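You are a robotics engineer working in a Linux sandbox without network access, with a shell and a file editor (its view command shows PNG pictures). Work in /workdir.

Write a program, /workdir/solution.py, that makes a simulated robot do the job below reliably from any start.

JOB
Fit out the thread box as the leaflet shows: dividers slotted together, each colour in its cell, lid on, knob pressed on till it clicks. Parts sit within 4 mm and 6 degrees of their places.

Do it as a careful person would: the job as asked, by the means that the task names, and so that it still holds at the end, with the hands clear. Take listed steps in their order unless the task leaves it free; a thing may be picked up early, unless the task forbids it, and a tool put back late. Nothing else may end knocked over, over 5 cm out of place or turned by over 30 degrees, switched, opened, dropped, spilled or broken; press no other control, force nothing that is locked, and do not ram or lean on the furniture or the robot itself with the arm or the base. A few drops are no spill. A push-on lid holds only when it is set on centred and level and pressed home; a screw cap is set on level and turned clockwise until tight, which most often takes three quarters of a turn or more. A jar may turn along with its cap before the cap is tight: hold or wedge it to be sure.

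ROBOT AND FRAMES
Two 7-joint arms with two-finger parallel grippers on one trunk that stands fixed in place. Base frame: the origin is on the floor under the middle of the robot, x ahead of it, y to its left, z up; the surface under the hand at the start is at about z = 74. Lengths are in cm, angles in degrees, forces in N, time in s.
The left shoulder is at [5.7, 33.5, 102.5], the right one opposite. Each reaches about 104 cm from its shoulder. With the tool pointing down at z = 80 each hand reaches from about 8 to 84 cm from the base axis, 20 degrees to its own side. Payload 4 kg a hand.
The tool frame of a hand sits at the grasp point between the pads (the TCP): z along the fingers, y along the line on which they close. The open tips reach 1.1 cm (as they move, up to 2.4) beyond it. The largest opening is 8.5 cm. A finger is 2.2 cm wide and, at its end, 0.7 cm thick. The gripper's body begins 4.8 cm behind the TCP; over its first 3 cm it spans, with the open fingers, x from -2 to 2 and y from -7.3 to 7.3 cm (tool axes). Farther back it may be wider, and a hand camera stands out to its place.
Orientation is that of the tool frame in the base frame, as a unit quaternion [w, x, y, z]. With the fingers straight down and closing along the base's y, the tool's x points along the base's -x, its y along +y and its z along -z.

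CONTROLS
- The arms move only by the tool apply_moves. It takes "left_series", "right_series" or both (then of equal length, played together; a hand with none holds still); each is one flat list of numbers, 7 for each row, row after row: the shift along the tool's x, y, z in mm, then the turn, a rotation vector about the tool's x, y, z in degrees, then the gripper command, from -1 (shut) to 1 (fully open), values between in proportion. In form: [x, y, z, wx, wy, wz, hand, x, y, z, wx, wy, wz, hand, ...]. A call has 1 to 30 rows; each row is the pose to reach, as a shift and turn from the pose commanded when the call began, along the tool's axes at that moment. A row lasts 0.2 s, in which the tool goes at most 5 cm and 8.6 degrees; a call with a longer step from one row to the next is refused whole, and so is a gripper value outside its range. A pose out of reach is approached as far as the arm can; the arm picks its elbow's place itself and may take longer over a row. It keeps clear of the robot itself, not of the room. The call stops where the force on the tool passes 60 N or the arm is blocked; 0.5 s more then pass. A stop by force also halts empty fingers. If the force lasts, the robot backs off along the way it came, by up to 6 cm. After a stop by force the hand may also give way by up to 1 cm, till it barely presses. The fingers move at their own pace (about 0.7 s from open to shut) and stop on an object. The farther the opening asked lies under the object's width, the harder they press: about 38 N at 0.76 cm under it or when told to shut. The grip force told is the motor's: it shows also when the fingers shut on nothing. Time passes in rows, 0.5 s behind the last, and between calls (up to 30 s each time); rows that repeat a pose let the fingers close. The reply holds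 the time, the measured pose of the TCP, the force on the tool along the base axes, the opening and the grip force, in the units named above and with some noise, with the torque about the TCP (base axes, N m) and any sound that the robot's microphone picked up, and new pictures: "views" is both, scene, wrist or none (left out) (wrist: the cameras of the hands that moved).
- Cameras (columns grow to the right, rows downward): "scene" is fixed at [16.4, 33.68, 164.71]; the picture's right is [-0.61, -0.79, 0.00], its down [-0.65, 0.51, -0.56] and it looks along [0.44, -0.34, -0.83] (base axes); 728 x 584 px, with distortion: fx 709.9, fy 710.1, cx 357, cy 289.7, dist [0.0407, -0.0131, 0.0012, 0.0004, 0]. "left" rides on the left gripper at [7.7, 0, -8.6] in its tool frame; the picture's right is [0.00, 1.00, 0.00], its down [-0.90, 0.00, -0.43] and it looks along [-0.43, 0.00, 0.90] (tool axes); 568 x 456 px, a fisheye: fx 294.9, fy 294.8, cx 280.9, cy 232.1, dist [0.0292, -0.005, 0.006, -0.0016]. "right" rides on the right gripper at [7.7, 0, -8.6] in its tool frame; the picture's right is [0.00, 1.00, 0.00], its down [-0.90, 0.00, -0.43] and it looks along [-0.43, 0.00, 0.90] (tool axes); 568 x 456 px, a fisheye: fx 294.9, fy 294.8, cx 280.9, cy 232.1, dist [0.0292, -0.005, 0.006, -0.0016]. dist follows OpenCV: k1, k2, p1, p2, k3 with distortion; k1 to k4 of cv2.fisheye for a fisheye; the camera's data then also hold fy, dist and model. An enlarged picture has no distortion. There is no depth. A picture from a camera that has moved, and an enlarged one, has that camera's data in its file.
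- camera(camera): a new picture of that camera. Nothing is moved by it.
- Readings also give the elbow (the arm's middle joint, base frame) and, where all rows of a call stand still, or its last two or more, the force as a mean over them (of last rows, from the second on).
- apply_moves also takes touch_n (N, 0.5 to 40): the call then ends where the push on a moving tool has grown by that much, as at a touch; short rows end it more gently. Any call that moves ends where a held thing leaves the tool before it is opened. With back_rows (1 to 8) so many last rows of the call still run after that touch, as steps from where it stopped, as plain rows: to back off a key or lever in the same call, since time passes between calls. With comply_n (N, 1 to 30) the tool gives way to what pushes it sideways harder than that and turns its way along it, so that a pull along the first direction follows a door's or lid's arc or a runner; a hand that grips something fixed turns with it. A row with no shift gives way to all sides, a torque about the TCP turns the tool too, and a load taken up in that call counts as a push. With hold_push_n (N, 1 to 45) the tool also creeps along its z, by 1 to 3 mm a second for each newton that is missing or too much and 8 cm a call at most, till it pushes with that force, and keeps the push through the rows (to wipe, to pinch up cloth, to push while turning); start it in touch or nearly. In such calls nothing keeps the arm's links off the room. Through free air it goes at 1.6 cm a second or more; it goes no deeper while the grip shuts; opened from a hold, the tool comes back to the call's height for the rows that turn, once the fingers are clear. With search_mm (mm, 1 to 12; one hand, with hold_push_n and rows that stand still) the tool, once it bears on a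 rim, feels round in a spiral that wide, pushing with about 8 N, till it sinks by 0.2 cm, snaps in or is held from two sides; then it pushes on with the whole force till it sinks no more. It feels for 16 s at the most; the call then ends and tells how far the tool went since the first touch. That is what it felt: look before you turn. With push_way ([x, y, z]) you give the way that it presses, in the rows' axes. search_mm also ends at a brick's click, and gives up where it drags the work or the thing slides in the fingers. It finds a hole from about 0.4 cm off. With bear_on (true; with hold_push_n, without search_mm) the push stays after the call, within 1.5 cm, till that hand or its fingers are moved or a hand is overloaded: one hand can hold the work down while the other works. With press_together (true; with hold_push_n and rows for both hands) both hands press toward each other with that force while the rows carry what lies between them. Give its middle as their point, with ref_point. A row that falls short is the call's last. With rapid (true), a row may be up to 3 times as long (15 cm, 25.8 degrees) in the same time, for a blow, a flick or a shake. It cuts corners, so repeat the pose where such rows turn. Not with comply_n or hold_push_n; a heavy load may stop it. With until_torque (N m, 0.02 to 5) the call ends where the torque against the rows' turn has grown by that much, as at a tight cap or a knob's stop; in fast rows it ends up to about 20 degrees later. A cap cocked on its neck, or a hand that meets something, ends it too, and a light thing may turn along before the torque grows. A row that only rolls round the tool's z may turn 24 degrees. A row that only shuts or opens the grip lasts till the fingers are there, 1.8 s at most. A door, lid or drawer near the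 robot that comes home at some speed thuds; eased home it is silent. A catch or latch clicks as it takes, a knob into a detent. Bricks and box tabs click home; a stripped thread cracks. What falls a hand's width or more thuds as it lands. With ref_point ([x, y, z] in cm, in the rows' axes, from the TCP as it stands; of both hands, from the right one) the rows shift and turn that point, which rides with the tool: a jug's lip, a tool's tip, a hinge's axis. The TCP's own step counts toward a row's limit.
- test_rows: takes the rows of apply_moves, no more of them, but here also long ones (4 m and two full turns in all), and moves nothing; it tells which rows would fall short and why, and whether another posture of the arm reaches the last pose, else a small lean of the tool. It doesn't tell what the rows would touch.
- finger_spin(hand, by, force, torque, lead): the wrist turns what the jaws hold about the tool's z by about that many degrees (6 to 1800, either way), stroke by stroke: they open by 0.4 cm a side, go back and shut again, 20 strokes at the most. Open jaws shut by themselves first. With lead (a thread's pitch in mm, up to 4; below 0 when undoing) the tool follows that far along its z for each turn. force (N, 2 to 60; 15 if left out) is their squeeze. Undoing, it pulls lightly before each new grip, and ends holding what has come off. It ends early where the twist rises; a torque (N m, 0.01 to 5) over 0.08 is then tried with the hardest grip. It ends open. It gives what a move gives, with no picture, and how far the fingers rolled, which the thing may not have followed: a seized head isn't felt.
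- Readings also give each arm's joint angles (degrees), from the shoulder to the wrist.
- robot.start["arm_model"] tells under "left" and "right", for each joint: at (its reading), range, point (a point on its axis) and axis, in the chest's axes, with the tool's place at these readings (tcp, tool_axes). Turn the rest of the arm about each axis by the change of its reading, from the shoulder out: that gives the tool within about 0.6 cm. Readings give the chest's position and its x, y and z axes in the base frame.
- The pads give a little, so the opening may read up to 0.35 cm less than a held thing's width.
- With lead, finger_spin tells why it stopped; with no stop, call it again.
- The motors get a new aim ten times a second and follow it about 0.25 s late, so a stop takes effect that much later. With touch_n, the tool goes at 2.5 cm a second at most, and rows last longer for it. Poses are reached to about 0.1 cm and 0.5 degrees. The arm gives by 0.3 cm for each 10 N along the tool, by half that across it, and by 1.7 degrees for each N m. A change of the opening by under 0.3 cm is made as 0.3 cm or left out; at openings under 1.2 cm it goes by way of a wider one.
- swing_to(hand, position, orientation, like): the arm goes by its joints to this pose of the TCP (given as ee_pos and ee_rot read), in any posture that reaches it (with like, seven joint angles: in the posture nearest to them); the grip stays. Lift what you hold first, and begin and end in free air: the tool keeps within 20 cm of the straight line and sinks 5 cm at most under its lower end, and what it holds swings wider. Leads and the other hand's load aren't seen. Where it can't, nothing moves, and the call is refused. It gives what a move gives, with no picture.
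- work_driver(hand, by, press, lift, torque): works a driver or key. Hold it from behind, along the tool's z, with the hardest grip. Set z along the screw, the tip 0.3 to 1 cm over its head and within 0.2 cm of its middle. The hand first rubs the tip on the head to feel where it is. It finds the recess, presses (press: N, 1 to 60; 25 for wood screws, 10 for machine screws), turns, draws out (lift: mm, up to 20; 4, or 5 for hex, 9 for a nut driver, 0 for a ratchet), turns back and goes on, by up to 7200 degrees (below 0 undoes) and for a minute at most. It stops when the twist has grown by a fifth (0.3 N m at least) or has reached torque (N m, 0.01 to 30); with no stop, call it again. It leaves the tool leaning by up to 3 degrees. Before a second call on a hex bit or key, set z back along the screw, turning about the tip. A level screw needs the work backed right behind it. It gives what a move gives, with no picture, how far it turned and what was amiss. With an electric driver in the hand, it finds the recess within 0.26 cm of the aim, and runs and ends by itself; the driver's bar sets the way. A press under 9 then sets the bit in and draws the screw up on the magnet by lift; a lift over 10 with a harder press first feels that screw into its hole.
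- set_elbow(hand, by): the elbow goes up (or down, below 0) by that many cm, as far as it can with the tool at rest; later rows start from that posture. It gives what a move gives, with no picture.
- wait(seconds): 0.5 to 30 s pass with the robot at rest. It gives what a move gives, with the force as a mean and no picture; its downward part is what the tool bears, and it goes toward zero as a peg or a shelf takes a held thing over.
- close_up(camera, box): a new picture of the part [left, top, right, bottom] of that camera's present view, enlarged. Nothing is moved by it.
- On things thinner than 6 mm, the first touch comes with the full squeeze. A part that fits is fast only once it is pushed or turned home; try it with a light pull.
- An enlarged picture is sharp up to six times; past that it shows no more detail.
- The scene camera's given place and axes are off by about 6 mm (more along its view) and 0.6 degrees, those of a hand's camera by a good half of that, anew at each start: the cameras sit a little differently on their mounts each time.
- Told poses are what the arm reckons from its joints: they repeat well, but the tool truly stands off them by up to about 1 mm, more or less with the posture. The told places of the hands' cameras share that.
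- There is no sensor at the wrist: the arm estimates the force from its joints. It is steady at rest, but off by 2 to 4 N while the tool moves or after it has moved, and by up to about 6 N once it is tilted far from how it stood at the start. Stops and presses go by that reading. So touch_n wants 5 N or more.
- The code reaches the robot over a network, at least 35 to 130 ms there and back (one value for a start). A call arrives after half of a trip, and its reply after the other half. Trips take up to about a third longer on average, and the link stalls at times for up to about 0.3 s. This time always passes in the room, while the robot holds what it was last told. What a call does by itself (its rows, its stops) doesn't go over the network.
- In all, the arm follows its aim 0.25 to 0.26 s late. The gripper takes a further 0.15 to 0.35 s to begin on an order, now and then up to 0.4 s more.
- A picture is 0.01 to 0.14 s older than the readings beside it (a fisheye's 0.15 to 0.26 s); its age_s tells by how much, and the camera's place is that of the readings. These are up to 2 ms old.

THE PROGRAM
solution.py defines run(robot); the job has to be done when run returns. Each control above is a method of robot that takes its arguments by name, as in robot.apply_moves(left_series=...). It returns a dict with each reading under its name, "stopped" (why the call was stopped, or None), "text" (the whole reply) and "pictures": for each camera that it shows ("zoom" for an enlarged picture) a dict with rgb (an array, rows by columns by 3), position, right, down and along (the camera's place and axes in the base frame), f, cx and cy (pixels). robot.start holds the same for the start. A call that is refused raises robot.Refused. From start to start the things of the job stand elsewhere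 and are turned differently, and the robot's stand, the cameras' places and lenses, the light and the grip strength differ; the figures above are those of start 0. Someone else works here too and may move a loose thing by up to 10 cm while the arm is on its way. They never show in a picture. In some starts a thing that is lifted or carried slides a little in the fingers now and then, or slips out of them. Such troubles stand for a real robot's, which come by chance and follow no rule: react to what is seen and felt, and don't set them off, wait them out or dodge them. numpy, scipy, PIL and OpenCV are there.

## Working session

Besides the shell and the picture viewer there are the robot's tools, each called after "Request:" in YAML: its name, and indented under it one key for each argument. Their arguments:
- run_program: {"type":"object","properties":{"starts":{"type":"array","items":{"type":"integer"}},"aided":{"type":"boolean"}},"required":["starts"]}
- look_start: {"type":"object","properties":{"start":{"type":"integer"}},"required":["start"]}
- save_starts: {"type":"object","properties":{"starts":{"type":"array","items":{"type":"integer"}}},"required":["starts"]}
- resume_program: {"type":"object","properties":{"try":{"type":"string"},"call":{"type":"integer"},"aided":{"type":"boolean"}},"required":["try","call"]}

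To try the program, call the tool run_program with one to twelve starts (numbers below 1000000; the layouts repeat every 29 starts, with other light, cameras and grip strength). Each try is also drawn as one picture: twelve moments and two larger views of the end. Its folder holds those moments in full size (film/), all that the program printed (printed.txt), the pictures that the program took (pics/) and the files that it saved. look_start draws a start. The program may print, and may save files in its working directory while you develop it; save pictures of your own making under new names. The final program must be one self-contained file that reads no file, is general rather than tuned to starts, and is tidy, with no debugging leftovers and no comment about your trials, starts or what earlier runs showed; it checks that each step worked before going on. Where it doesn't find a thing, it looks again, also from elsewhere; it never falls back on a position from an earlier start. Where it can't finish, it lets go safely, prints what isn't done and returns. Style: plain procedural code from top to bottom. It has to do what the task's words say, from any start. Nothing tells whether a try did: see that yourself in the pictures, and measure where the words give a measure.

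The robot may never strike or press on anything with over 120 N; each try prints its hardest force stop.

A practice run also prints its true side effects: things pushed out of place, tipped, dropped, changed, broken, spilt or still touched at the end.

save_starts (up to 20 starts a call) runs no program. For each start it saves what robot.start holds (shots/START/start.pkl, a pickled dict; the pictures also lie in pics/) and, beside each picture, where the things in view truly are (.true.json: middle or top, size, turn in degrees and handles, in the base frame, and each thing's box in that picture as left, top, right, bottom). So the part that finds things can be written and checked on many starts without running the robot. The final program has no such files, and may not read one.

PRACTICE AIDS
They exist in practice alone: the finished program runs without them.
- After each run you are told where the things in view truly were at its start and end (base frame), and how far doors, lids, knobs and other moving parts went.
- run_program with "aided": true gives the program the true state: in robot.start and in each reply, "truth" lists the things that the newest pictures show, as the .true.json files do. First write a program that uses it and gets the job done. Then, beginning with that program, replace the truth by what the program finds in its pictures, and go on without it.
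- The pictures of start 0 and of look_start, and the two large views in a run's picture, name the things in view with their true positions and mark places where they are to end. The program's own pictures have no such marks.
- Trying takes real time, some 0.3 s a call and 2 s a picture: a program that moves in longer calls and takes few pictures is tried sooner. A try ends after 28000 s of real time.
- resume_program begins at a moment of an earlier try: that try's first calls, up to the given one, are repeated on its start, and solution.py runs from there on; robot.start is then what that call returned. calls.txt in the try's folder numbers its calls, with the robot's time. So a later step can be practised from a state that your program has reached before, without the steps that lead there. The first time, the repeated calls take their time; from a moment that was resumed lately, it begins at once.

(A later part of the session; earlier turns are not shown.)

```bash
cd /workdir; cat src/a_base.py src/b_motion.py src/c_shapes.py
```

```text
"""Fit out the thread box: dividers, nine reels, lid and knob, in the leaflet's order.

Lengths are in cm and angles in degrees; poses are 4 x 4 matrices in the base frame.
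Things are found by fitting the edges of their known shapes to hand-camera pictures.
"""
import contextlib
import functools
import itertools

import cv2
import numpy as np
from scipy.optimize import linear_sum_assignment
from scipy.spatial.transform import Rotation

X, Y, Z = np.eye(3)
SIDE = {"left": 1, "right": -1}
TABLE, BOARD = 74.0, 0.6                       # height of the table, thickness of the parts boards
UPPER_ARM, FOREARM, WRIST = 42.1, 31.4, 30.95
OTHER = {"left": "right", "right": "left"}
NEAREST_WALL = -49                             # a wall stands along the table's right edge; its y till that has been seen
SWIVELS = np.arange(-45.0, 46, 5)              # of the elbow, outward from its highest place

state = {}                                     # robot, newest readings, camera mounts, known things


class Setback(Exception):
    """A step went otherwise than planned: the things have to be looked at anew."""


# ---------------------------------------------------------------- geometry

def turn(vector):
    return Rotation.from_rotvec(np.asarray(vector, float), degrees=True).as_matrix()


def turn_vector(R):
    return Rotation.from_matrix(R).as_rotvec(degrees=True)


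def frame(p=(0, 0, 0), R=np.eye(3)):
    T = np.eye(4)
    T[:3, :3], T[:3, 3] = R, p
    return T


def inverse(T):
    return frame(-T[:3, :3].T @ T[:3, 3], T[:3, :3].T)


def carry(T, points):
    return np.asarray(points, float) @ T[:3, :3].T + T[:3, 3]


def nudged(T, step):
    """T shifted and turned along its own axes by the six numbers of step."""
    return T @ frame(step[:3], turn(step[3:]))


def shifted(T, by):
    return frame(T[:3, 3] + by, T[:3, :3])


def unit(v):
    return v / (np.linalg.norm(v, axis=-1, keepdims=True) + 1e-12)


def wrap(angle, period=360.0):
    return (angle + period / 2) % period - period / 2


def heading(v):
    return np.degrees(np.arctan2(v[1], v[0]))


def angle_between(a, b):
    return np.degrees(np.arccos(np.clip(np.sum(unit(a) * unit(b), -1), -1, 1)))


def angle_about(a, b, axis):
    return np.degrees(np.arctan2(np.sum(np.cross(a, b) * axis, -1), np.sum(a * b, -1)))


def grid(*ranges):
    return np.array(list(itertools.product(*ranges)), float)


def aim(yaw, pitch=0.0, roll=0.0):
    """Fingers down with the camera toward yaw; a positive pitch swings them toward the camera's side."""
    return turn(Z * yaw) @ np.diag([1.0, -1, -1]) @ turn(X * roll) @ turn(Y * pitch)


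LENS = frame((7.7, 0, -8.6), np.array([[0, 1, 0], [-0.9028, 0, -0.43], [-0.43, 0, 0.9028]]).T)   # camera in the tool frame
MOUNT_PLAY = np.array([0.3, 0.3, 0.4, 0.4, 0.4, 0.4])


# ---------------------------------------------------------------- arms

def call(name, **arguments):
    reply = getattr(state["robot"], name)(**arguments)
    state["reply"] = {**state["reply"], **reply}
    state["heard"] += reply["text"].partition("heard:")[2]
    if state["load"]:
        state["load"]["thing"]["pose"] = tool(state["load"]["hand"]) @ state["load"]["hold"]
    return reply


def tool(hand):
    w, x, y, z = state["reply"][hand + "_ee_rot"]
    return frame(state["reply"][hand + "_ee_pos"], Rotation.from_quat([x, y, z, w]).as_matrix())


def gap(hand):
    return state["reply"][hand + "_finger_gap"]


def joints(hand):
    return np.array(state["reply"][hand + "_joint angles"])


def wrist_of(T):
    return T[:3, 3] - WRIST * T[:3, 2]


def postures(hand, T):
    """For each swivel: the joint angles that give the tool pose T, and the elbow's place."""
    side, span = SIDE[hand], wrist_of(T) - state["shoulder"][hand]
    along, reach = unit(span), min(np.linalg.norm(span), UPPER_ARM + FOREARM - 0.1)
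    up = unit(Z - along[2] * along)
    foot = (UPPER_ARM ** 2 - FOREARM ** 2 + reach ** 2) / (2 * reach)
    out = np.outer(np.cos(np.radians(SWIVELS)), up) + np.outer(np.sin(np.radians(SWIVELS)), side * np.cross(up, along))
    elbow = foot * along + np.sqrt(UPPER_ARM ** 2 - foot ** 2) * out
    upper, fore = unit(elbow), unit(span - elbow)
    axis2, axis4 = unit(np.cross(Z, upper)), unit(np.cross(upper, fore))
    axis6 = unit(np.cross(fore, T[:3, 2]))
    axis6 *= np.where(angle_between(axis6, axis4) > 120, -1, 1)[:, None]
    q = np.stack([-side * np.degrees(np.arctan2(upper[:, 1], upper[:, 0])), angle_between(upper, Z),
                  side * angle_about(axis2, axis4, upper), angle_between(upper, fore),
                  side * angle_about(axis4, axis6, fore), angle_about(fore, T[:3, 2], axis6),
                  side * angle_about(axis6, -T[:3, 1], T[:3, 2])], 1)
    return q, state["shoulder"][hand] + elbow


def posture(hand, T):
    """The easiest joint angles that give the tool pose T, and their strain (inf: out of reach, or too near the wall)."""
    wrist = wrist_of(T)
    if not 31 < np.linalg.norm(wrist - state["shoulder"][hand]) < UPPER_ARM + FOREARM - 0.9 or wrist[1] < state["wall"] + 9.5:
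        return None, np.inf
    q, elbows = postures(hand, T)
    room = elbows[:, 1] - state["wall"]
    strain = ((SWIVELS - 5) / 45) ** 2 + (np.maximum(abs(q) - [90, 90, 90, 120, 70, 95, 115], 0) ** 2).sum(1) / 900
    strain += (np.maximum(45 - q[:, 3], 0) / 20) ** 2 + np.clip((30 - q[:, 5]) / 15, 0, 2) ** 2 + (np.maximum(20 - room, 0) / 8) ** 2
    strain[(abs(q) > [150, 110, 150, 138, 150, 110, 158]).any(1) | (room < 11.5) | (abs(SWIVELS) > 35)] = np.inf
    return q[strain.argmin()], strain.min()


def arm_at(hand, q):
    """The tool's pose at these joint angles, and a point on each joint's axis with its direction."""
    model, T, points, axes = state["robot"].start["arm_model"][hand], frame(state["robot"].start["chest position"]), [], []
    for point, axis, angle in zip(np.array(model["point"]), np.array(model["axis"]), q - model["at"]):
        points.append(carry(T, point))
        axes.append(T[:3, :3] @ axis)
        R = turn(axis * angle)
        T = T @ frame(point - R @ point, R)
    return T @ frame(model["tcp"], np.transpose(model["tool_axes"])), np.array(points), np.array(axes)


def leeways(hand, q, poses):
    """The arm follows rows with the least turning of its joints: how far from trouble it is at each (under 0: in trouble)."""
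    found = []
    for goal in poses:
        for share in (0.5, 1):
            T, points, axes = arm_at(hand, q)
            slopes = np.hstack([np.cross(axes, T[:3, 3] - points) / 100, axes])
            error = np.r_[(goal - T)[:3, 3] / 100, np.radians(turn_vector(goal[:3, :3] @ T[:3, :3].T))]
            q = q + share * np.degrees(slopes @ np.linalg.solve(slopes.T @ slopes + 1e-5 * np.eye(6), error))
        shoulder, elbow, wrist = points[1::2]
        swivel = angle_between(np.cross(elbow - shoulder, wrist - shoulder), np.cross(Z, wrist - shoulder))
        found.append(min((([168, 120, 168, 143, 135, 114, 168] - abs(q)) / 15).min(), (50 - swivel) / 20, (elbow[1] - state["wall"] - 10) / 5))
    return np.array(found)


def outlook(hand, q, poses):
    """How many of the poses the arm can follow from these joint angles, and its least leeway on them."""
    leeway = leeways(hand, q, [tool(hand), *poses])
    count = int(np.argmax(np.append(leeway[1:], -99) < min(leeway[0] - 0.1, 0)))
    return count, round(min(leeway[:count + 1].min(), 0.6), 1)


def swing(hand, goal, like):
    """Carry the hand through free air by its joints, into a posture like that one."""
    x, y, z, w = Rotation.from_matrix(goal[:3, :3]).as_quat()
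    with contextlib.suppress(state["robot"].Refused):
        return call("swing_to", hand=hand, position=goal[:3, 3].tolist(), orientation=[float(v) for v in (w, x, y, z)],
                    like=like.tolist())["stopped"]


def steer_elbow(hand, poses):
    """If need be, swivel the elbow to where the arm can follow the poses farthest. Returns how many it can follow."""
    here, q = tool(hand), joints(hand)
    now = outlook(hand, q, poses)
    if now[0] < len(poses):
        options, elbows = postures(hand, here)
        at = np.linalg.norm(elbows - state["reply"][hand + "_elbow"], axis=1).argmin()
        near = [i for i in range(0, len(options), 2) if abs(options[i] - q)[4] < 100]
        best, _, to = max([(now, 0, at)] + [(outlook(hand, options[i], poses), -abs(i - at), i) for i in near])
        for i in np.rint(np.linspace(at, to, -(-abs(to - at) // 3) + 1)[1:]).astype(int):
            swing(hand, here, options[i])
        now = outlook(hand, joints(hand), poses)
    return now[0]


def lean_and_yaw(hand, T):
    """The tool's lean off the vertical and its yaw, counted without a jump over the wrist's whole range."""
    lean = unit(np.cross(-Z, T[:3, 2])) * angle_between(-Z, T[:3, 2])
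    outward = heading(wrist_of(T) - state["shoulder"][hand])
    return lean, outward + wrap(heading(turn(-lean) @ T[:3, 0]) - outward)


def send(hand, poses, **options):
    start = inverse(tool(hand))
    command = float(np.clip(state["opening"][hand] / 4.25 - 1, -1, 1))
    rows = []
    for T in poses:
        step = start @ T
        rows += [*(10 * step[:3, 3]), *turn_vector(step[:3, :3]), command]
    return call("apply_moves", **{hand + "_series": [float(v) for v in rows]}, **options)["stopped"]


def way_to(hand, goal, step):
    """Poses that lead straight to the pose goal, easing in and out."""
    start = tool(hand)
    (lean, yaw), (end_lean, end_yaw) = lean_and_yaw(hand, start), lean_and_yaw(hand, goal)
    way, tip, twist = goal[:3, 3] - start[:3, 3], end_lean - lean, end_yaw - yaw
    count = int(1.25 * max(np.linalg.norm(way) / step, (abs(twist) + np.linalg.norm(tip)) / 7.5)) + 1
    shares = np.arange(1, count + 1) / count
    shares -= 0.04 * np.sin(2 * np.pi * shares)
    return [frame(start[:3, 3] + s * way, turn(lean + s * tip) @ aim(yaw + s * twist)) for s in shares]


def move(hand, goal, step=4.0, **options):
    """Go straight to the pose goal. Returns why the move was stopped, or None."""
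    poses = way_to(hand, goal, step)
    for first in range(0, len(poses), 30):
        stopped = send(hand, poses[first:first + 30], **options)
        if stopped:
            return stopped
    return None


def set_opening(hand, opening):
    state["opening"][hand] = opening
    here = tool(hand)
    return send(hand, [here] * 4)


def start_state(robot):
    model = robot.start["arm_model"]
    chest = np.array(robot.start["chest position"])
    state.clear()
    state.update(robot=robot, reply=robot.start, things={}, done=[], load=None, heard="",
                 wall=NEAREST_WALL, shunned=[], front_known=False, contents_checked=False,
                 opening={hand: 8.5 for hand in SIDE}, mount={hand: np.eye(4) for hand in SIDE},
                 lens={hand: lens_of(robot.start["pictures"][hand]) for hand in SIDE},
                 wood={hand: np.array([0.12, -0.19, 0]) for hand in SIDE},
                 shoulder={hand: chest + model[hand]["point"][1] for hand in SIDE})


# ---------------------------------------------------------------- shapes
# A solid is (pose, half sizes, is_drum); an edge sample is a point followed by the edge's direction.

def block(middle, half):
    return frame(middle), np.array(half, float), False


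def drum(radius, low, high):
    return frame((0, 0, (low + high) / 2)), np.array([radius, radius, (high - low) / 2]), True


def link(a, b, half_width, half_thickness):
    a, b = np.array(a, float), np.array(b, float)
    along = unit(b - a)
    axes = np.stack([X, np.cross(along, X), along], 1)
    return frame((a + b) / 2, axes), np.array([half_width, half_thickness, np.linalg.norm(b - a) / 2 + 0.6]), False


def placed(solids, T):
    return [(T @ pose, half, is_drum) for pose, half, is_drum in solids]


def all_round(solid):
    return [copy for quarter in range(4) for copy in placed([solid], frame(R=turn(Z * 90 * quarter)))]


def line(a, b, spacing=0.4):
    a, b = np.array(a, float), np.array(b, float)
    count = max(1, round(np.linalg.norm(b - a) / spacing))
    shares = (np.arange(count)[:, None] + 0.5) / count
    return np.hstack([a + shares * (b - a), np.tile(unit(b - a), (count, 1))])


def path(corners, spacing=0.4):
    return np.vstack([line(a, b, spacing) for a, b in zip(corners, corners[1:])])


def oblong(x, y, z, spacing=0.6):
    return path([(x, y, z), (-x, y, z), (-x, -y, z), (x, -y, z), (x, y, z)], spacing)


def circle(radius, z, count=32):
    a = np.linspace(0, 2 * np.pi, count, endpoint=False)
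    return np.stack([radius * np.cos(a), radius * np.sin(a), z + 0 * a, -np.sin(a), np.cos(a), 0 * a], 1)


def mirrored(edges, *axes):
    for axis in axes:
        edges = np.vstack([edges, edges * np.tile(1 - 2 * axis, 2)])
    return edges


def guide_edges():
    ribs = [path([(7.9, 2.7 + s * 0.65, 5.45), (7.3, 2.7 + s * 0.65, 5.45), (7.3, 2.7 + s * 0.65, 2.2)], 0.3) for s in (1, -1)]
    slots = [line((7.3, 2.7 + s * 0.24, 4.8), (7.3, 2.7 + s * 0.24, 2.2), 0.3) for s in (1, -1)]
    return mirrored(np.vstack(ribs + slots), X, Y)


def slot_edges():
    corners = [(2.15, 1.8), (2.46, 1.3), (2.46, 0), (2.94, 0), (2.94, 1.3), (3.25, 1.8)]
    return mirrored(path([(x, 0.2, z) for x, z in corners], 0.25), X, Y)


def divider_edges():
    rim = np.vstack([line((0, 0.2, 1.8), (2.1, 0.2, 1.8), 0.5), line((3.3, 0.2, 1.8), (7.5, 0.2, 1.8), 0.5),
                     line((0, 0.2, -1.8), (2.1, 0.2, -1.8), 0.5), line((3.3, 0.2, -1.8), (7.5, 0.2, -1.8), 0.5),
                     line((7.8, 0.2, -1.5), (7.8, 0.2, 1.5), 0.25)])
    ends = mirrored(line((7.75, -0.2, 1.6), (7.75, 0.2, 1.6), 0.1), X, Z)
    backs = line((2.3, 0.2, -1.8), (3.1, 0.2, -1.8), 0.2)
    return np.vstack([mirrored(np.vstack([rim, backs]), X, Y), ends, slot_edges()])


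# The box and the lid have their origin under the middle, the other things in it.
# "barrels" are round sides, whose outline depends on where they are seen from.
SHAPES = {
    "box": dict(
        solids=[block((0, 0, 1), (9.5, 9.5, 1))] + all_round(block((8.12, 0, 3.6), (0.22, 8.34, 1.6)))
        + all_round(block((8, 0, 5.4), (0.1, 8.1, 0.2))),
        edges=np.vstack([oblong(7.9, 7.9, 5.6), oblong(8.34, 8.34, 5.2), oblong(7.9, 7.9, 2.03), oblong(8.36, 8.36, 2.03),
                         oblong(9.5, 9.5, 2), guide_edges()]),
        barrels=[]),
    "lid": dict(
        solids=all_round(block((8.8, 0, 3.2), (0.2, 9, 3.2))) + all_round(block((8.3, 0, 6.3), (0.7, 9, 0.12)))
        + [drum(0.9, 6.3, 6.5), drum(0.25, 6.5, 7.2)],
        edges=np.vstack([oblong(9, 9, 6.44), oblong(7.6, 7.6, 6.44), oblong(9, 9, 0), circle(0.9, 6.5)]),
        barrels=[]),
    "divider": dict(solids=[block((0, 0, 0), (7.8, 0.2, 1.8))], edges=divider_edges(), barrels=[]),
    "reel": dict(
        solids=[drum(1.6, -2.9, 2.9), drum(1.75, 2.6, 2.85), drum(1.75, -2.85, -2.6)],
        edges=mirrored(np.vstack([circle(1.42, 2.9, 40), circle(1.73, 2.8, 24), circle(1.67, 2.6, 24)]), Z),
        barrels=[(1.6, -2.4, 2.4)]),
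    "knob": dict(
        solids=[drum(1.13, -0.12, 1.03), drum(0.65, -1.1, -0.12)],
        edges=np.vstack([circle(1.14, 1.02), circle(1.16, -0.1), circle(0.65, -1.1, 16), circle(0.22, -1.1, 12)]),
        barrels=[(1.2, 0.0, 0.9), (0.65, -1.05, -0.15)]),
}


def solids_of(things):
    return [solid for thing in things for solid in placed(SHAPES[thing["kind"]]["solids"], thing["pose"])]


def edges_of(thing, eye):
    """Edge samples of a thing in the base frame, for a camera at eye."""
    shape, pose = SHAPES[thing["kind"]], thing["pose"]
    eye = carry(inverse(pose), eye)
    if thing["kind"] == "divider" and abs(unit(eye)[1]) < 0.11:      # edge on, only its flutes show
        return shape["edges"][:0]
    parts = [shape["edges"]]
    for radius, low, high in shape["barrels"]:
        spread = np.arccos(min(radius / np.hypot(eye[0], eye[1]), 1))
        for a in np.arctan2(eye[1], eye[0]) + np.array([spread, -spread]):
            foot = radius * np.array([np.cos(a), np.sin(a), 0])
            parts.append(line(foot + low * Z, foot + high * Z, 0.25))
    edges = np.vstack(parts)
    return np.hstack([carry(pose, edges[:, :3]), edges[:, 3:] @ pose[:3, :3].T])


def tip_reach(opening):
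    """How far the fingertips stand beyond the TCP."""
    return 0.94 * np.sqrt(5.7 ** 2 - (opening / 2 - 0.5) ** 2) - 2.93


def finger_solids(opening):
    tip, half = tip_reach(opening), opening / 2
    solids = [block((0, 0, -6), (2, 3, 1.3))]
    for s in (1, -1):
        solids += [block((0, s * (half + 0.35), tip - 1.88), (1.1, 0.35, 1.88)),
                   block((0, s * (half + 1.05), tip - 2.6), (0.73, 0.35, 1.95)),
                   link((0, s * 1.3, -8), (0, s * (half + 0.8), tip - 4.8), 2.0, 0.7),
                   link((0, s * (half + 1), tip - 4.9), (0, s * (half + 2.7), tip - 5.1), 0.75, 0.6),
                   link((0, s * (half + 2.7), tip - 5.1), (0, s * (6.1 + 0.08 * opening), -6.6 - 0.28 * opening), 0.75, 0.65)]
    return solids


def hand_solids(opening):
    return finger_solids(opening) + [drum(4.1, -16, -7), drum(4.3, -34, -16), block((-4.4, 0, -10.4), (1.3, 2, 2.2)),
                                     block((8.2, 0, -10.4), (1.9, 1.5, 1.3)), block((5.7, 0, -15), (2.4, 4.8, 2.8))]


@functools.lru_cache(None)
def hand_points(opening):
    """Points on the hand's surface, in the tool frame."""
    found = []
    for pose, half, is_drum in hand_solids(opening):
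        points = grid(*(np.linspace(-h, h, int(2 * h / np.clip(half.max() / 3, 0.6, 2)) + 2) for h in half))
        points = points[(abs(points) > half - 1e-6).any(1)]
        if is_drum:
            points[:, :2] = unit(points[:, :2]) * abs(points[:, :2]).max(1, keepdims=True)
        found.append(carry(pose, points))
    return np.vstack(found)


def in_solids(solids, points):
    """The points in each solid's own frame, with the solids' half sizes and which of them are drums."""
    poses, halves, drums = (np.array(column) for column in zip(*solids))
    return (points - poses[:, None, :3, 3]) @ poses[:, :3, :3], halves[:, None], drums


def distance_to(solids, points):
    """Signed distance from each point to the nearest solid."""
    out, halves, drums = in_solids(solids, points)
    out = abs(out)
    out[drums, :, 0], out[drums, :, 1] = np.hypot(out[drums, :, 0], out[drums, :, 1]), -9
    out -= halves
    return (np.linalg.norm(np.maximum(out, 0), axis=-1) + np.minimum(out.max(-1), 0)).min(0)


def hidden(solids, eye, points, margin):
    """Which points the solids, grown by margin, hide from the eye."""
    start, halves, drums = in_solids(solids, points)
    way, halves = in_solids(solids, eye[None])[0] - start, halves + margin
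    with np.errstate(all="ignore"):
        near, far = -halves / abs(way) - start / way, halves / abs(way) - start / way
        a, d = start[drums, :, :2], way[drums, :, :2]
        dd, ad = (d * d).sum(-1), (a * d).sum(-1)
        root = np.sqrt(ad ** 2 - dd * ((a * a).sum(-1) - halves[drums, :, 0] ** 2))
        near[drums, :, :2], far[drums, :, :2] = ((-ad - root) / dd)[..., None], ((root - ad) / dd)[..., None]
        return (np.maximum(near.max(-1), 0) < np.minimum(far.min(-1), 1)).any(0)
```

```bash
cd /workdir; cat src/d_vision.py src/e_find.py
```

```text
# ---------------------------------------------------------------- pictures

def edge_field(rgb):
    """Per pixel, a complex number: twice the direction across the edge there, and how clear that is (0 to 1)."""
    logs = np.log(cv2.GaussianBlur(rgb, (0, 0), 0.8) + 15)
    slope = ((cv2.Sobel(logs, -1, 1, 0) + 1j * cv2.Sobel(logs, -1, 0, 1)) ** 2).sum(-1) / 64
    return slope / (abs(slope) + cv2.GaussianBlur(abs(slope), (0, 0), 2.5) + 0.035 ** 2)


def lens_of(data):
    return dict(focal=np.array([data["f"], data.get("fy", data["f"])]), middle=np.array([data["cx"], data["cy"]]),
                bend=data.get("dist"), size=np.array(data["rgb"].shape[1::-1]))


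def picture_from(data, hand):
    """A hand camera's picture, with the camera's pose and what the hands hid when it was taken."""
    rgb = data["rgb"].astype(np.float32)
    told = frame(carry(tool(hand), LENS[:3, 3]), np.stack([data["right"], data["down"], data["along"]], 1))
    hands = placed(finger_solids(gap(hand)), tool(hand)) + placed(hand_solids(gap(OTHER[hand])), tool(OTHER[hand]))
    return dict(lens_of(data), hand=hand, told=told, camera=told @ state["mount"][hand], hands=hands, rgb=rgb, field=edge_field(rgb))


def eye_of(picture):
    return picture["camera"][:3, 3]


def project(picture, points):
    points = carry(inverse(picture["camera"]), points)
    off = np.linalg.norm(points[..., :2], axis=-1, keepdims=True) + 1e-9
    angle = np.minimum(np.arctan2(off, points[..., 2:]), 1.3)
    bent = np.tan(angle) if picture["bend"] is None else angle * np.polyval([*picture["bend"][::-1], 1], angle ** 2)
    return points[..., :2] * bent / off * picture["focal"] + picture["middle"]


def sample(image, pixels):
    spots = pixels.astype(np.float32).reshape(len(pixels), -1, 2)
    values = cv2.remap(image, spots, None, cv2.INTER_LINEAR, borderMode=cv2.BORDER_REPLICATE)
    return values.reshape(pixels.shape[:-1] + image.shape[2:])


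def in_view(picture, points):
    pixels = project(picture, points)
    ahead = unit(points - eye_of(picture)) @ picture["camera"][:3, 2] > 0.52
    return ahead & (pixels > 4).all(-1) & (pixels < picture["size"] - 5).all(-1)


def seen(picture, points, solids=()):
    """Which points the picture shows, given the hands in front of it and these solids."""
    shown = in_view(picture, points)
    for blockers, margin in ((picture["hands"], 0.2), (solids, -0.04)):
        if len(blockers) and shown.any():
            shown[shown] = ~hidden(blockers, eye_of(picture), points[shown], margin)
    return shown


def seen_edges(picture, thing, others):
    edges = edges_of(thing, eye_of(picture))
    near = [other for other in others if other is not thing and np.linalg.norm(place(other) - place(thing)) < 22]
    return edges[seen(picture, edges[:, :3], solids_of([thing] + near))]


def across(picture, edges):
    """Pixel places of edge samples, and the unit normals of the edges there."""
    pixels = project(picture, edges[..., :3])
    along = unit(project(picture, edges[..., :3] + 0.02 * edges[..., 3:]) - pixels)
    return pixels, np.stack([-along[..., 1], along[..., 0]], -1)


def agreement(picture, pixels, normals):
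    """How clearly the picture shows edges with these normals at these pixels (-1 to 1)."""
    column, row = np.moveaxis(np.clip(np.rint(pixels), 0, picture["size"] - 1).astype(int), -1, 0)
    return (picture["field"][row, column] * (normals[..., 0] - 1j * normals[..., 1]) ** 2).real


def best_shift(picture, pixels, normals, reach):
    """The shift of all these edge samples together, by up to reach pixels, that suits the picture best."""
    steps = np.arange(-round(reach), round(reach) + 1)
    shifts = grid(steps, steps)
    merit = agreement(picture, pixels + shifts[:, None], normals).mean(1)
    return shifts[np.argmax(merit * (1 - 0.15 * (shifts ** 2).sum(1) / (reach + 1) ** 2))]


def nearest_edges(picture, pixels, normals, reach):
    """For each sample: the offset along its normal to the likeliest edge, and how clear that edge is (0 to 1)."""
    offsets = np.arange(-reach - 1.5, reach + 1.6, 0.5)
    spots = pixels[:, None] + offsets[:, None] * normals[:, None]
    along = np.stack([normals[:, 1], -normals[:, 0]], -1)[:, None]
    colours = sum(sample(picture["rgb"], spots + k * along) for k in (-1.5, -0.5, 0.5, 1.5)) / 4
    slope = np.linalg.norm(colours[:, 3:] + colours[:, 2:-1] - colours[:, 1:-2] - colours[:, :-3], axis=-1) / 2
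    offsets = offsets[:-3] + 0.75
    contrast = slope / (colours.mean((1, 2))[:, None] + 40)
    peak = (slope[:, 1:-1] >= slope[:, :-2]) & (slope[:, 1:-1] > slope[:, 2:])
    merit = peak * np.sqrt(contrast[:, 1:-1]) * np.exp(-(offsets[1:-1] / reach) ** 2)
    rows, best = np.arange(len(pixels)), merit.argmax(1) + 1
    before, at, after = slope[rows, best - 1], slope[rows, best], slope[rows, best + 1]
    fine = np.clip(0.25 * (after - before) / (2 * at - before - after + 1e-6), -0.25, 0.25)
    clear = contrast[rows, best] ** 2
    return offsets[best] + fine, peak.any(1) * clear / (clear + 0.06 ** 2)


# ---------------------------------------------------------------- fitting things to pictures
# A thing is a dict: its kind, its pose, and how far that pose may be off ("play": three shifts and
# three turns, along the base's axes or along the thing's "axes").

def place(thing):
    return thing["pose"][:3, 3]


def edge_equations(picture, thing, others, search):
    """Edge points of a thing, how each moves across its edge per cm (pixels), its offset (pixels) and its weight."""
    edges = seen_edges(picture, thing, others)
    if len(edges) < 12:
        return None
    points, (pixels, normals) = edges[:, :3], across(picture, edges)
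    scale = picture["focal"][0] / np.linalg.norm(points.mean(0) - eye_of(picture))
    shift = best_shift(picture, pixels, normals, search * scale) if search else np.zeros(2)
    offsets, weights = nearest_edges(picture, pixels + shift, normals, round(np.clip(0.14 * scale, 2, 4)))
    weights *= 0.2 + np.clip(agreement(picture, pixels + shift + offsets[:, None] * normals, normals), 0, 1)
    slopes = np.stack([((project(picture, points + 0.01 * axis) - pixels) * normals).sum(1) / 0.01 for axis in (X, Y, Z)], 1)
    return points, slopes, offsets + normals @ shift, weights


def levers(points, slopes, origin, axes):
    return np.hstack([slopes @ axes, np.radians(np.cross(points - origin, slopes)) @ axes])


def fit(things, pictures, others=(), searches=(0.5, 0, 0), free=()):
    """Adjust the things' poses, and the cameras of the hands named as free, till edges and pictures agree."""
    first, cameras = [thing["pose"] for thing in things], [picture["camera"] for picture in pictures]
    play = np.concatenate([thing["play"] for thing in things] + [MOUNT_PLAY * (1 if hand in free else 1e-5) for hand in SIDE])
    total, column = np.zeros((len(things) + 2, 6)), dict(zip(SIDE, (-2, -1)))
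    for search in searches:
        rows, offsets, weights = [], [], []
        for picture, (i, thing) in itertools.product(pictures, enumerate(things)):
            found = edge_equations(picture, thing, [*things, *others], search)
            if found:
                camera, row = picture["camera"], np.zeros((len(found[0]), *total.shape))
                row[:, i] = levers(*found[:2], place(thing), thing.get("axes", np.eye(3)))
                row[:, column[picture["hand"]]] = -levers(*found[:2], camera[:3, 3], camera[:3, :3])
                rows.append(row.reshape(len(row), -1) * play)
                offsets.append(found[2])
                weights.append(found[3])
        if not rows:
            return
        rows, offsets, weights = np.vstack(rows), np.concatenate(offsets), np.concatenate(weights)
        step = np.zeros(len(play))
        for width in (8, 3, 1.5, 1) if search else (1.5, 1, 0.7):
            weighed = rows.T * (0.5 * weights / (1 + ((offsets - rows @ step) / width) ** 2))
            step = np.linalg.solve(weighed @ rows + np.eye(len(play)), weighed @ offsets - total.ravel() / play)
        total += (step * play).reshape(-1, 6)
        for thing, pose, change in zip(things, first, total):
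            axes = thing.get("axes", np.eye(3))
            thing["pose"] = frame(pose[:3, 3] + axes @ change[:3], turn(axes @ change[3:]) @ pose[:3, :3])
        for picture, camera in zip(pictures, cameras):
            picture["camera"] = nudged(camera, total[column[picture["hand"]]])


def evidence(thing, pictures, others=()):
    """How well the pictures show the thing's edges where they should be: about 0 for nothing, 0.5 for a clear sight."""
    marks = [agreement(picture, *across(picture, seen_edges(picture, thing, others))) for picture in pictures]
    marks = np.concatenate(marks)
    return marks.sum() / (len(marks) + 20)


def plane_field(pictures, low, high, z, step):
    """The edges that the pictures agree on in a level plane, as in edge_field; rows run along y, columns along x."""
    xs, ys = (np.arange(a + 1.5 * step, b, 4 * step) for a, b in zip(low, high))
    points = grid(ys, xs, [z])[:, [1, 0, 2]]
    total, count = 0, 0.6
    for picture in pictures:
        steep = np.clip(unit(eye_of(picture) - points)[:, 2] - 0.5, 0, 0.4) / 0.4
        layers = np.column_stack([project(picture, points), steep * seen(picture, points)])
        layers = cv2.resize(layers.reshape(len(ys), len(xs), 3).astype(np.float32), None, fx=4, fy=4)
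        total = total + layers[..., 2] * edge_field(sample(picture["rgb"], layers[..., :2]))
        count = count + layers[..., 2]
    return total / count


def scan(pictures, low, high, z, outline, yaws, step=0.15, blur=1.0):
    """Where a flat outline shows in a level plane: a list of (x, y, yaw), the best first."""
    field = plane_field(pictures, low, high, z, step)
    layers = [cv2.GaussianBlur(part.astype(np.float32), (0, 0), blur) for part in (field.real, field.imag)]
    half = int(np.linalg.norm(outline[:, :2], axis=1).max() / step) + 2
    merits = []
    for yaw in yaws:
        R = turn(Z * yaw)
        (column, row, _), along = np.rint(R @ outline[:, :3].T / step).astype(int) + half, R @ outline[:, 3:].T
        kernel = np.zeros((2 * half + 1,) * 2, np.complex64)
        np.add.at(kernel, (row, column), -(along[0] + 1j * along[1]) ** 2 / len(outline))
        merits.append(sum(cv2.filter2D(layer, -1, np.ascontiguousarray(part), borderType=cv2.BORDER_CONSTANT)
                          for layer, part in zip(layers, (kernel.real, kernel.imag))))
    merit, which = np.max(merits, 0), np.argmax(merits, 0)
    rows, columns = np.nonzero((merit == cv2.dilate(merit, np.ones((round(2 / step),) * 2))) & (merit > 0.07))
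    peaks = sorted(zip(-merit[rows, columns], rows, columns))
    return [(low[0] + column * step, low[1] + row * step, yaws[which[row, column]]) for _, row, column in peaks]


# ---------------------------------------------------------------- telling things by their colour
# A tint is (log red/green, log blue/green, log brightness), taken relative to the wood of the box's floor.

THREAD = {"red": (0.89, 0.17, -0.6), "orange": (0.45, -0.51, -0.3), "yellow": (0.05, -0.92, -0.2),
          "green": (-0.88, -0.31, -0.6), "blue": (-0.71, 0.84, -0.5), "purple": (0.32, 1.07, -0.5),
          "pink": (0.35, 0.5, 0.0), "white": (-0.12, 0.21, 0.2), "black": (-0.16, 0.34, -1.1)}
TINT = {"box": (0.2, -0.3), "lid": (-0.4, 0.46), "knob": (0.22, -0.22), "divider": (-0.09, 0.19)}


def tints(picture, points):
    logs = np.log(sample(picture["rgb"], project(picture, points)) + 4)
    return logs @ [[1, 0, 1 / 3], [-1, -1, 1 / 3], [0, 1, 1 / 3]] - state["wood"][picture["hand"]]


def patch_tint(picture, thing, points, normals, others):
    """The tint of a patch of the thing's surface, as far as it faces the camera; NaN where it doesn't show."""
    points, normals = carry(thing["pose"], points), normals @ thing["pose"][:3, :3].T
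    facing = np.sum(unit(eye_of(picture) - points) * normals, 1)
    points = points[(facing > 0.35) & (facing + normals[:, 2] > 0.4 + 0.9 * (normals[:, 2].max() > 0.5))]
    if len(points):
        points = points[seen(picture, points, solids_of([thing] + [other for other in others if other is not thing]))]
    return np.median(tints(picture, points), 0) if len(points) > 2 else np.full(3, np.nan)


def round_patch(ends, sides):
    """Points and normals on a round thing: rings on its ends as (radius, z), and bands round it as (radius, z)."""
    rings = [(circle(radius, z, 16), Z * np.sign(z)) for radius, z in ends] + [(circle(radius, z, 24), None) for radius, z in sides]
    normals = [np.cross(ring[:, 3:], Z) if normal is None else np.tile(normal, (len(ring), 1)) for ring, normal in rings]
    return np.vstack([ring[:, :3] for ring, _ in rings]), np.vstack(normals)


def tint_of(thing, pictures, others):
    """A thing's tint over all pictures; a reel's brightness is counted against its own wooden rim."""
    if thing["kind"] == "reel":
        patches = [round_patch([(0.8, 2.9), (0.8, -2.9)], [(1.6, z) for z in (-1.5, -0.5, 0.5, 1.5)]),
                   round_patch([(1.58, 2.9), (1.58, -2.9)], [(1.75, 2.73), (1.75, -2.73)])]
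    elif thing["kind"] == "knob":
        patches = [round_patch([(0.8, 1.03), (0.95, -0.12), (0.45, -1.1)], [(1.14, 0.3), (1.14, 0.6)])]
    elif thing["kind"] == "divider":
        faces = grid([-7, -6, -5, -4, -1, 0, 1, 4, 5, 6, 7], [0.2, -0.2], [-1.3, 0, 1.3])
        patches = [(faces, np.sign(faces * Y))]
    else:
        band = oblong(7.9, 7.9, 4.5) if thing["kind"] == "box" else oblong(8.3, 8.3, 6.45)
        patches = [(band[:, :3], np.cross(Z, band[:, 3:]) if thing["kind"] == "box" else np.tile(Z, (len(band), 1)))]
    found = np.array([[patch_tint(picture, thing, *patch, others) for patch in patches] for picture in pictures])
    found = found[:, 0] - found[:, -1] * [0, 0, 1]
    found = found[np.isfinite(found).all(1)]
    return np.median(found, 0) if len(found) else np.full(3, 9.0)


def tint_misfit(name, tint):
    if name in THREAD:
        return np.linalg.norm((tint - THREAD[name]) * [1, 1, 0.35])
    return (3 if "divider" in name else 2) * np.linalg.norm(tint[:2] - TINT[kind_of(name)])


def learn_wood(pictures):
    """Take the box's floor as the reference for each camera's colours."""
    box = state["things"]["box"]
    floor = grid(range(-6, 7, 2), range(-6, 7, 2), [2])
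    for hand in SIDE:
        found = np.array([patch_tint(picture, box, floor, np.tile(Z, (len(floor), 1)), []) for picture in pictures if picture["hand"] == hand])
        if np.isfinite(found).any():
            state["wood"][hand] = state["wood"][hand] + np.nanmedian(found, 0)


def label_marks(pictures, box):
    """For each good view of the box's front: how clearly a dark blue plate ends on both sides where the label would."""
    marks = []
    for picture in pictures:
        patches = [grid(side * np.array(xs), [-9.5], [0.7, 1, 1.3]) for side in (1, -1) for xs in ((2.5, 2.8, 3.1), (3.9, 4.2, 4.5))]
        normals = np.tile(-Y, (9, 1))
        found = np.array([patch_tint(picture, box, patch, normals, state["things"].values()) for patch in patches])
        if np.isfinite(found).all():
            marks.append(((found[0::2] - found[1::2]) @ [-1, 1, -0.5]).min())
    return marks


def map_ground(pictures):
    """The height of the ground on a centimetre grid: the green table, or else a board. The wall is where the green ends."""
    xs, ys = (np.arange(a, b) for a, b in zip(*AREA))
    points, votes = grid(xs, ys, [TABLE + BOARD / 2]), 0
    for picture in pictures:
        shown = seen(picture, points, solids_of(state["things"].values()))
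        votes = votes + shown * np.where(tints(picture, points)[:, 0] < -0.25, 1, -0.7)
    table = cv2.erode((votes > 0).reshape(len(xs), len(ys)).astype(np.uint8), np.ones((3, 3)))
    state["ground"] = TABLE + BOARD * (1.0 - table)
    state["wall"] = min(ys[np.argmax(table[6:36].mean(0) > 0.4)] - 1.5, NEAREST_WALL)


def ground_at(points):
    row, column = np.clip(np.rint(points[:, :2] - AREA[0]), 0, np.array(state["ground"].shape) - 1).astype(int).T
    return state["ground"][row, column]


# ---------------------------------------------------------------- finding things

RESTING = np.array([0.5, 0.5, 0.02, 0.1, 0.1, 3])        # play of a thing that rests on a known floor
UPRIGHT = np.array([0.8, 0.8, 0.5, 1.6, 1.6, 3])         # of one that stands at some height
LOOSE = np.array([0.8, 0.8, 0.5, 8, 8, 8])               # of one that may lie anyhow
AREA = (28, -68), (92, 62)
FLOORS = [TABLE + z for z in (0, BOARD, 2, 5.6, 8.45)]   # table, boards, the box's floor, the dividers' tops, the lid on the box
DIVIDERS = ["first lower divider", "second lower divider", "first upper divider", "second upper divider"]
NAMES = ["box", "lid", *THREAD, *DIVIDERS, "knob"]
CLEAR = {"box": 0.24, "lid": 0.3, "reel": 0.24, "divider": 0.2, "knob": 0.18}     # least evidence for a thing
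RESTS = {"box": {0: 0}, "lid": {}, "reel": {0: 2.9, 90: 1.75, 180: 2.9},          # tilt at rest: height over the floor
         "knob": {0: 1.1, 60: 1.1, 90: 1.2, 180: 1.05}, "divider": {0: 1.8, 90: 0.2, 180: 1.8}}


def kind_of(name):
    return "reel" if name in THREAD else name.split()[-1]


def tipped(yaw, tilt):
    return turn(Z * yaw) @ turn(Y * tilt)


def tilt_of(thing):
    return angle_between(thing["pose"][:3, 2], Z)


def heights(thing):
    return carry(thing["pose"], SHAPES[thing["kind"]]["edges"][:, :3])[:, 2]


def stands(thing):
    tilt = tilt_of(thing)
    return tilt < 8 or (tilt > 172 and thing["kind"] != "knob")


def card_votes(pictures, points):
    """For rows of points: near 1 where all pictures show card that is no known thing, near -1 where they show something else."""
    total, count = 0, 0.5
    known = [(pose, half + 0.25, is_drum) for pose, half, is_drum in solids_of(state["things"].values())]
    for picture in pictures:
        tint, shown = tints(picture, points), in_view(picture, points)
        card = shown & (np.linalg.norm(tint[..., :2] - TINT["divider"], axis=-1) < 0.15)
        shown[card] = seen(picture, points[card], known)
        total, count = total + shown * (2 * card - 1), count + shown
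    return total / count


def card_poses(pictures, low, high, step=0.6):
    """Rough poses of a divider that lies or leans anyhow: where a plate of its size, and no larger, looks like card."""
    xs, ys = (np.arange(a - 10, b + 10, step) for a, b in zip(low, high))
    votes = np.full((len(xs), len(ys), 30), -1.0)
    for level in range(14):
        votes[..., 8 + level] = card_votes(pictures, grid(xs, ys, [TABLE + step * level]).reshape(len(xs), -1, 3))
    middles, poses = np.argwhere(votes[16:-16, 16:-16] > 0) + (16, 16, 0), []
    plate = grid(np.linspace(-7, 7, 8), [0], (-1.2, 0, 1.2))
    ring = np.vstack([grid(np.linspace(-6, 6, 5), [0], (-2.8, 2.8)), grid((-8.8, 8.8), [0], (-1, 0, 1))])
    turns = [tipped(yaw, slope) @ turn(X * roll) for yaw, slope, roll in grid(range(0, 180, 8), (-16, 0, 16), range(-60, 91, 30))]
    merits = np.zeros((len(turns), len(middles)), np.float32)
    for (i, R), (spots, weight) in itertools.product(enumerate(turns), ((plate, 1), (ring, -0.7))):
        merits[i] += weight * votes[tuple((middles[:, None] + np.rint(spots @ R.T / step).astype(int)).T)].mean(0)
    for _ in range(3 if len(middles) else 0):
        near = np.linalg.norm(middles - middles[merits.max(0).argmax()], axis=1) * step < 6
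        for i in np.argsort(-merits[:, near].max(1))[:5]:
            middle = (xs[0], ys[0], TABLE - 8 * step) + step * middles[near][merits[i, near].argmax()]
            poses += [frame(middle, turns[i] @ turn(X * flip)) for flip in (0, 180)]
        merits[:, near] = -9
    return poses


def guesses(kind, lying, pictures, low, high, floor):
    """Rough poses in which a thing of this kind may stand, or lie, on a floor of that height within the bounds."""
    def peaks(z, outline, yaws, number, **options):
        found = scan(pictures, low, high, floor + z, outline, yaws, **options)
        solids = solids_of(state["things"].values())
        return [peak for peak in found[:80] if not solids or distance_to(solids, np.array([[*peak[:2], floor + z - 0.3]]))[0] > 0.6][:number]

    if kind in ("box", "lid"):
        z, inner, outer = (5.6, 7.9, 8.3) if kind == "box" else (6.4, 7.6, 9)
        rim = np.vstack([oblong(inner, inner, 0, 0.3), oblong(outer, outer, 0, 0.3)])
        return [frame((x, y, floor), tipped(yaw + quarter, 0)) for x, y, yaw in peaks(z, rim, range(0, 90, 2), 2, step=0.25)
                for quarter in ((0, 90) if kind == "box" else (0,))]
    if kind == "divider":
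        beyond = line((8.2, 0.2, 0), (10.5, 0.2, 0), 0.15)[:, [0, 1, 2, 4, 3, 5]]      # crosswise: the strip must end
        strip = np.vstack([oblong(7.8, 0.2, 0, 0.15), mirrored(np.vstack([beyond, line((7.8, 0, 0), (7.8, 0.2, 0), 0.04)]), X, Y)])
        return [frame((x, y, floor + 3.6), turn(Z * yaw) @ turn(X * lean)) @ frame(-1.8 * Z, turn(Y * flip))
                for x, y, yaw in peaks(3.6, strip, np.arange(0, 180, 1.5), 6 if lying else 14)
                for flip in (0, 180) for lean in ((-18, 18) if lying else (0,))]
    if kind == "reel" and lying:
        return [frame((x, y, floor + z), tipped(yaw, tilt))
                for x, y, yaw in peaks(2, oblong(2.7, 1.7, 0, 0.2), range(0, 180, 10), 8, step=0.2, blur=1.3)
                for z, tilt in ((1.75, 90), (3.2, 45), (3.2, 135))]
    if kind == "reel":
        end = np.vstack([circle(1.42, 0, 48), circle(1.75, 0, 24)])
        return [frame((x, y, floor + 2.9)) for x, y, _ in peaks(5.8, end, [0], 11, step=0.12)]
    attitudes = [(0, 0)] + lying * ([(0, 180)] + [(yaw, tilt) for yaw in range(0, 360, 45) for tilt in (60, 90)])
    return [frame((x, y, floor + 1.1), tipped(*attitude))
            for x, y, _ in peaks(1.4, circle(1.22, 0, 40), [0], 3 if lying else 6, step=0.12) for attitude in attitudes]


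def settle(thing):
    """Where a thing nearly rests on one of the floors, put it exactly so and narrow its play."""
    tilt, axis, small = tilt_of(thing), thing["pose"][:3, 2], thing["kind"] == "knob"
    for (rest, height), floor in itertools.product(RESTS[thing["kind"]].items(), FLOORS):
        if abs(tilt - rest) < (14 if small else 5) and abs(place(thing)[2] - height - floor) < 0.3:
            upright = turn(unit(np.cross(Z, axis)) * (rest - tilt)) @ thing["pose"][:3, :3]
            thing.update(pose=frame((*place(thing)[:2], floor + height), upright), play=RESTING)
            return


def candidates(kind, lying, pictures, low, high, floors):
    """Things of this kind that the pictures show besides the known ones, the clearest first."""
    known, found = list(state["things"].values()), []
    poses = [pose for floor in floors for pose in guesses(kind, lying, pictures, low, high, floor)]
    for pose in poses + (card_poses(pictures, low, high) if kind == "divider" and lying else []):
        thing = dict(kind=kind, pose=pose, play=UPRIGHT if kind == "lid" else LOOSE if lying else RESTING)
        fit([thing], pictures, known, searches=(1, 0.5, 0.3, 0, 0) if lying else (0.6, 0.3, 0))
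        settle(thing)
        fit([thing], pictures, known, searches=(0,))
        thing["evidence"] = evidence(thing, pictures, known)
        if thing["evidence"] > CLEAR[kind] + 0.08 * (kind == "divider" and lying) and heights(thing).min() > TABLE - 0.3:
            found.append(thing)
    return sorted(found, key=lambda thing: -thing["evidence"])


def overlap(thing, others):
    """Whether the thing's core lies in one of the others."""
    reach = {"reel": 1.5 * Z, "divider": 6 * X, "knob": 0.4 * Z}.get(thing["kind"], 8.1 * X + 4 * Z)
    core = carry(thing["pose"], [reach, 0 * reach, -reach] if thing["kind"] not in ("box", "lid") else [reach])
    return bool(others) and distance_to(solids_of(others), core).min() < (0.4 if stands(thing) else 0.1)


def misfit(name, thing, pictures):
    """How badly a found thing suits the name, by its colour and by which way up a divider stands."""
    if "tint" not in thing:
        thing["tint"] = tint_of(thing, pictures, state["things"].values())
    wrong_way_up = "divider" in name and stands(thing) and (tilt_of(thing) < 90) != ("lower" in name)
    return tint_misfit(name, thing["tint"]) + wrong_way_up


def search(names, pictures, low, high, floors, attitudes=(False, True)):
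    """Look for the named things that are not known yet, standing or else lying, and note those that are found."""
    things = state["things"]
    for kind, lying in itertools.product(dict.fromkeys(map(kind_of, names)), attitudes):
        wanted = [name for name in names if name not in things and kind_of(name) == kind]
        if not wanted or (lying and kind in ("box", "lid")):
            continue
        found = []
        for thing in candidates(kind, lying, pictures, low, high, floors[:1] if kind == "box" else floors):
            if not overlap(thing, found + list(things.values())) and min(misfit(name, thing, pictures) for name in wanted) < 0.5:
                found.append(thing)
        costs = np.array([[min(misfit(name, thing, pictures), 1) - 2 * thing["evidence"] for thing in found] for name in wanted])
        for row, column in zip(*linear_sum_assignment(costs)):
            if misfit(wanted[row], found[column], pictures) < 0.5:
                things[wanted[row]] = found[column]


def calibrate(pictures):
    """Learn from the box, the lid and the reels how the cameras sit on their mounts and how they show colours."""
    things = state["things"]
    boxes = [dict(kind="box", pose=pose, play=RESTING) for pose in guesses("box", False, pictures, *AREA, TABLE)[::2]]
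    if boxes:
        fit([min(boxes, key=lambda box: misfit("box", box, pictures) > 0.6)], pictures, searches=(0.9, 0.5, 0.3, 0), free=SIDE)
    search(["box"], pictures, *AREA, FLOORS[:1])
    if "box" not in things:
        return
    learn_wood(pictures)
    search(["lid", *THREAD], pictures, *AREA, FLOORS[:2])
    for name in THREAD.keys() & things.keys():
        things[name]["play"] = UPRIGHT if stands(things[name]) else LOOSE
    for _ in range(2):
        fit(list(things.values()), pictures, searches=(0.4, 0.2, 0, 0), free=SIDE)
        for thing in things.values():
            settle(thing)
    state["mount"].update({picture["hand"]: inverse(picture["told"]) @ picture["camera"] for picture in pictures})
```

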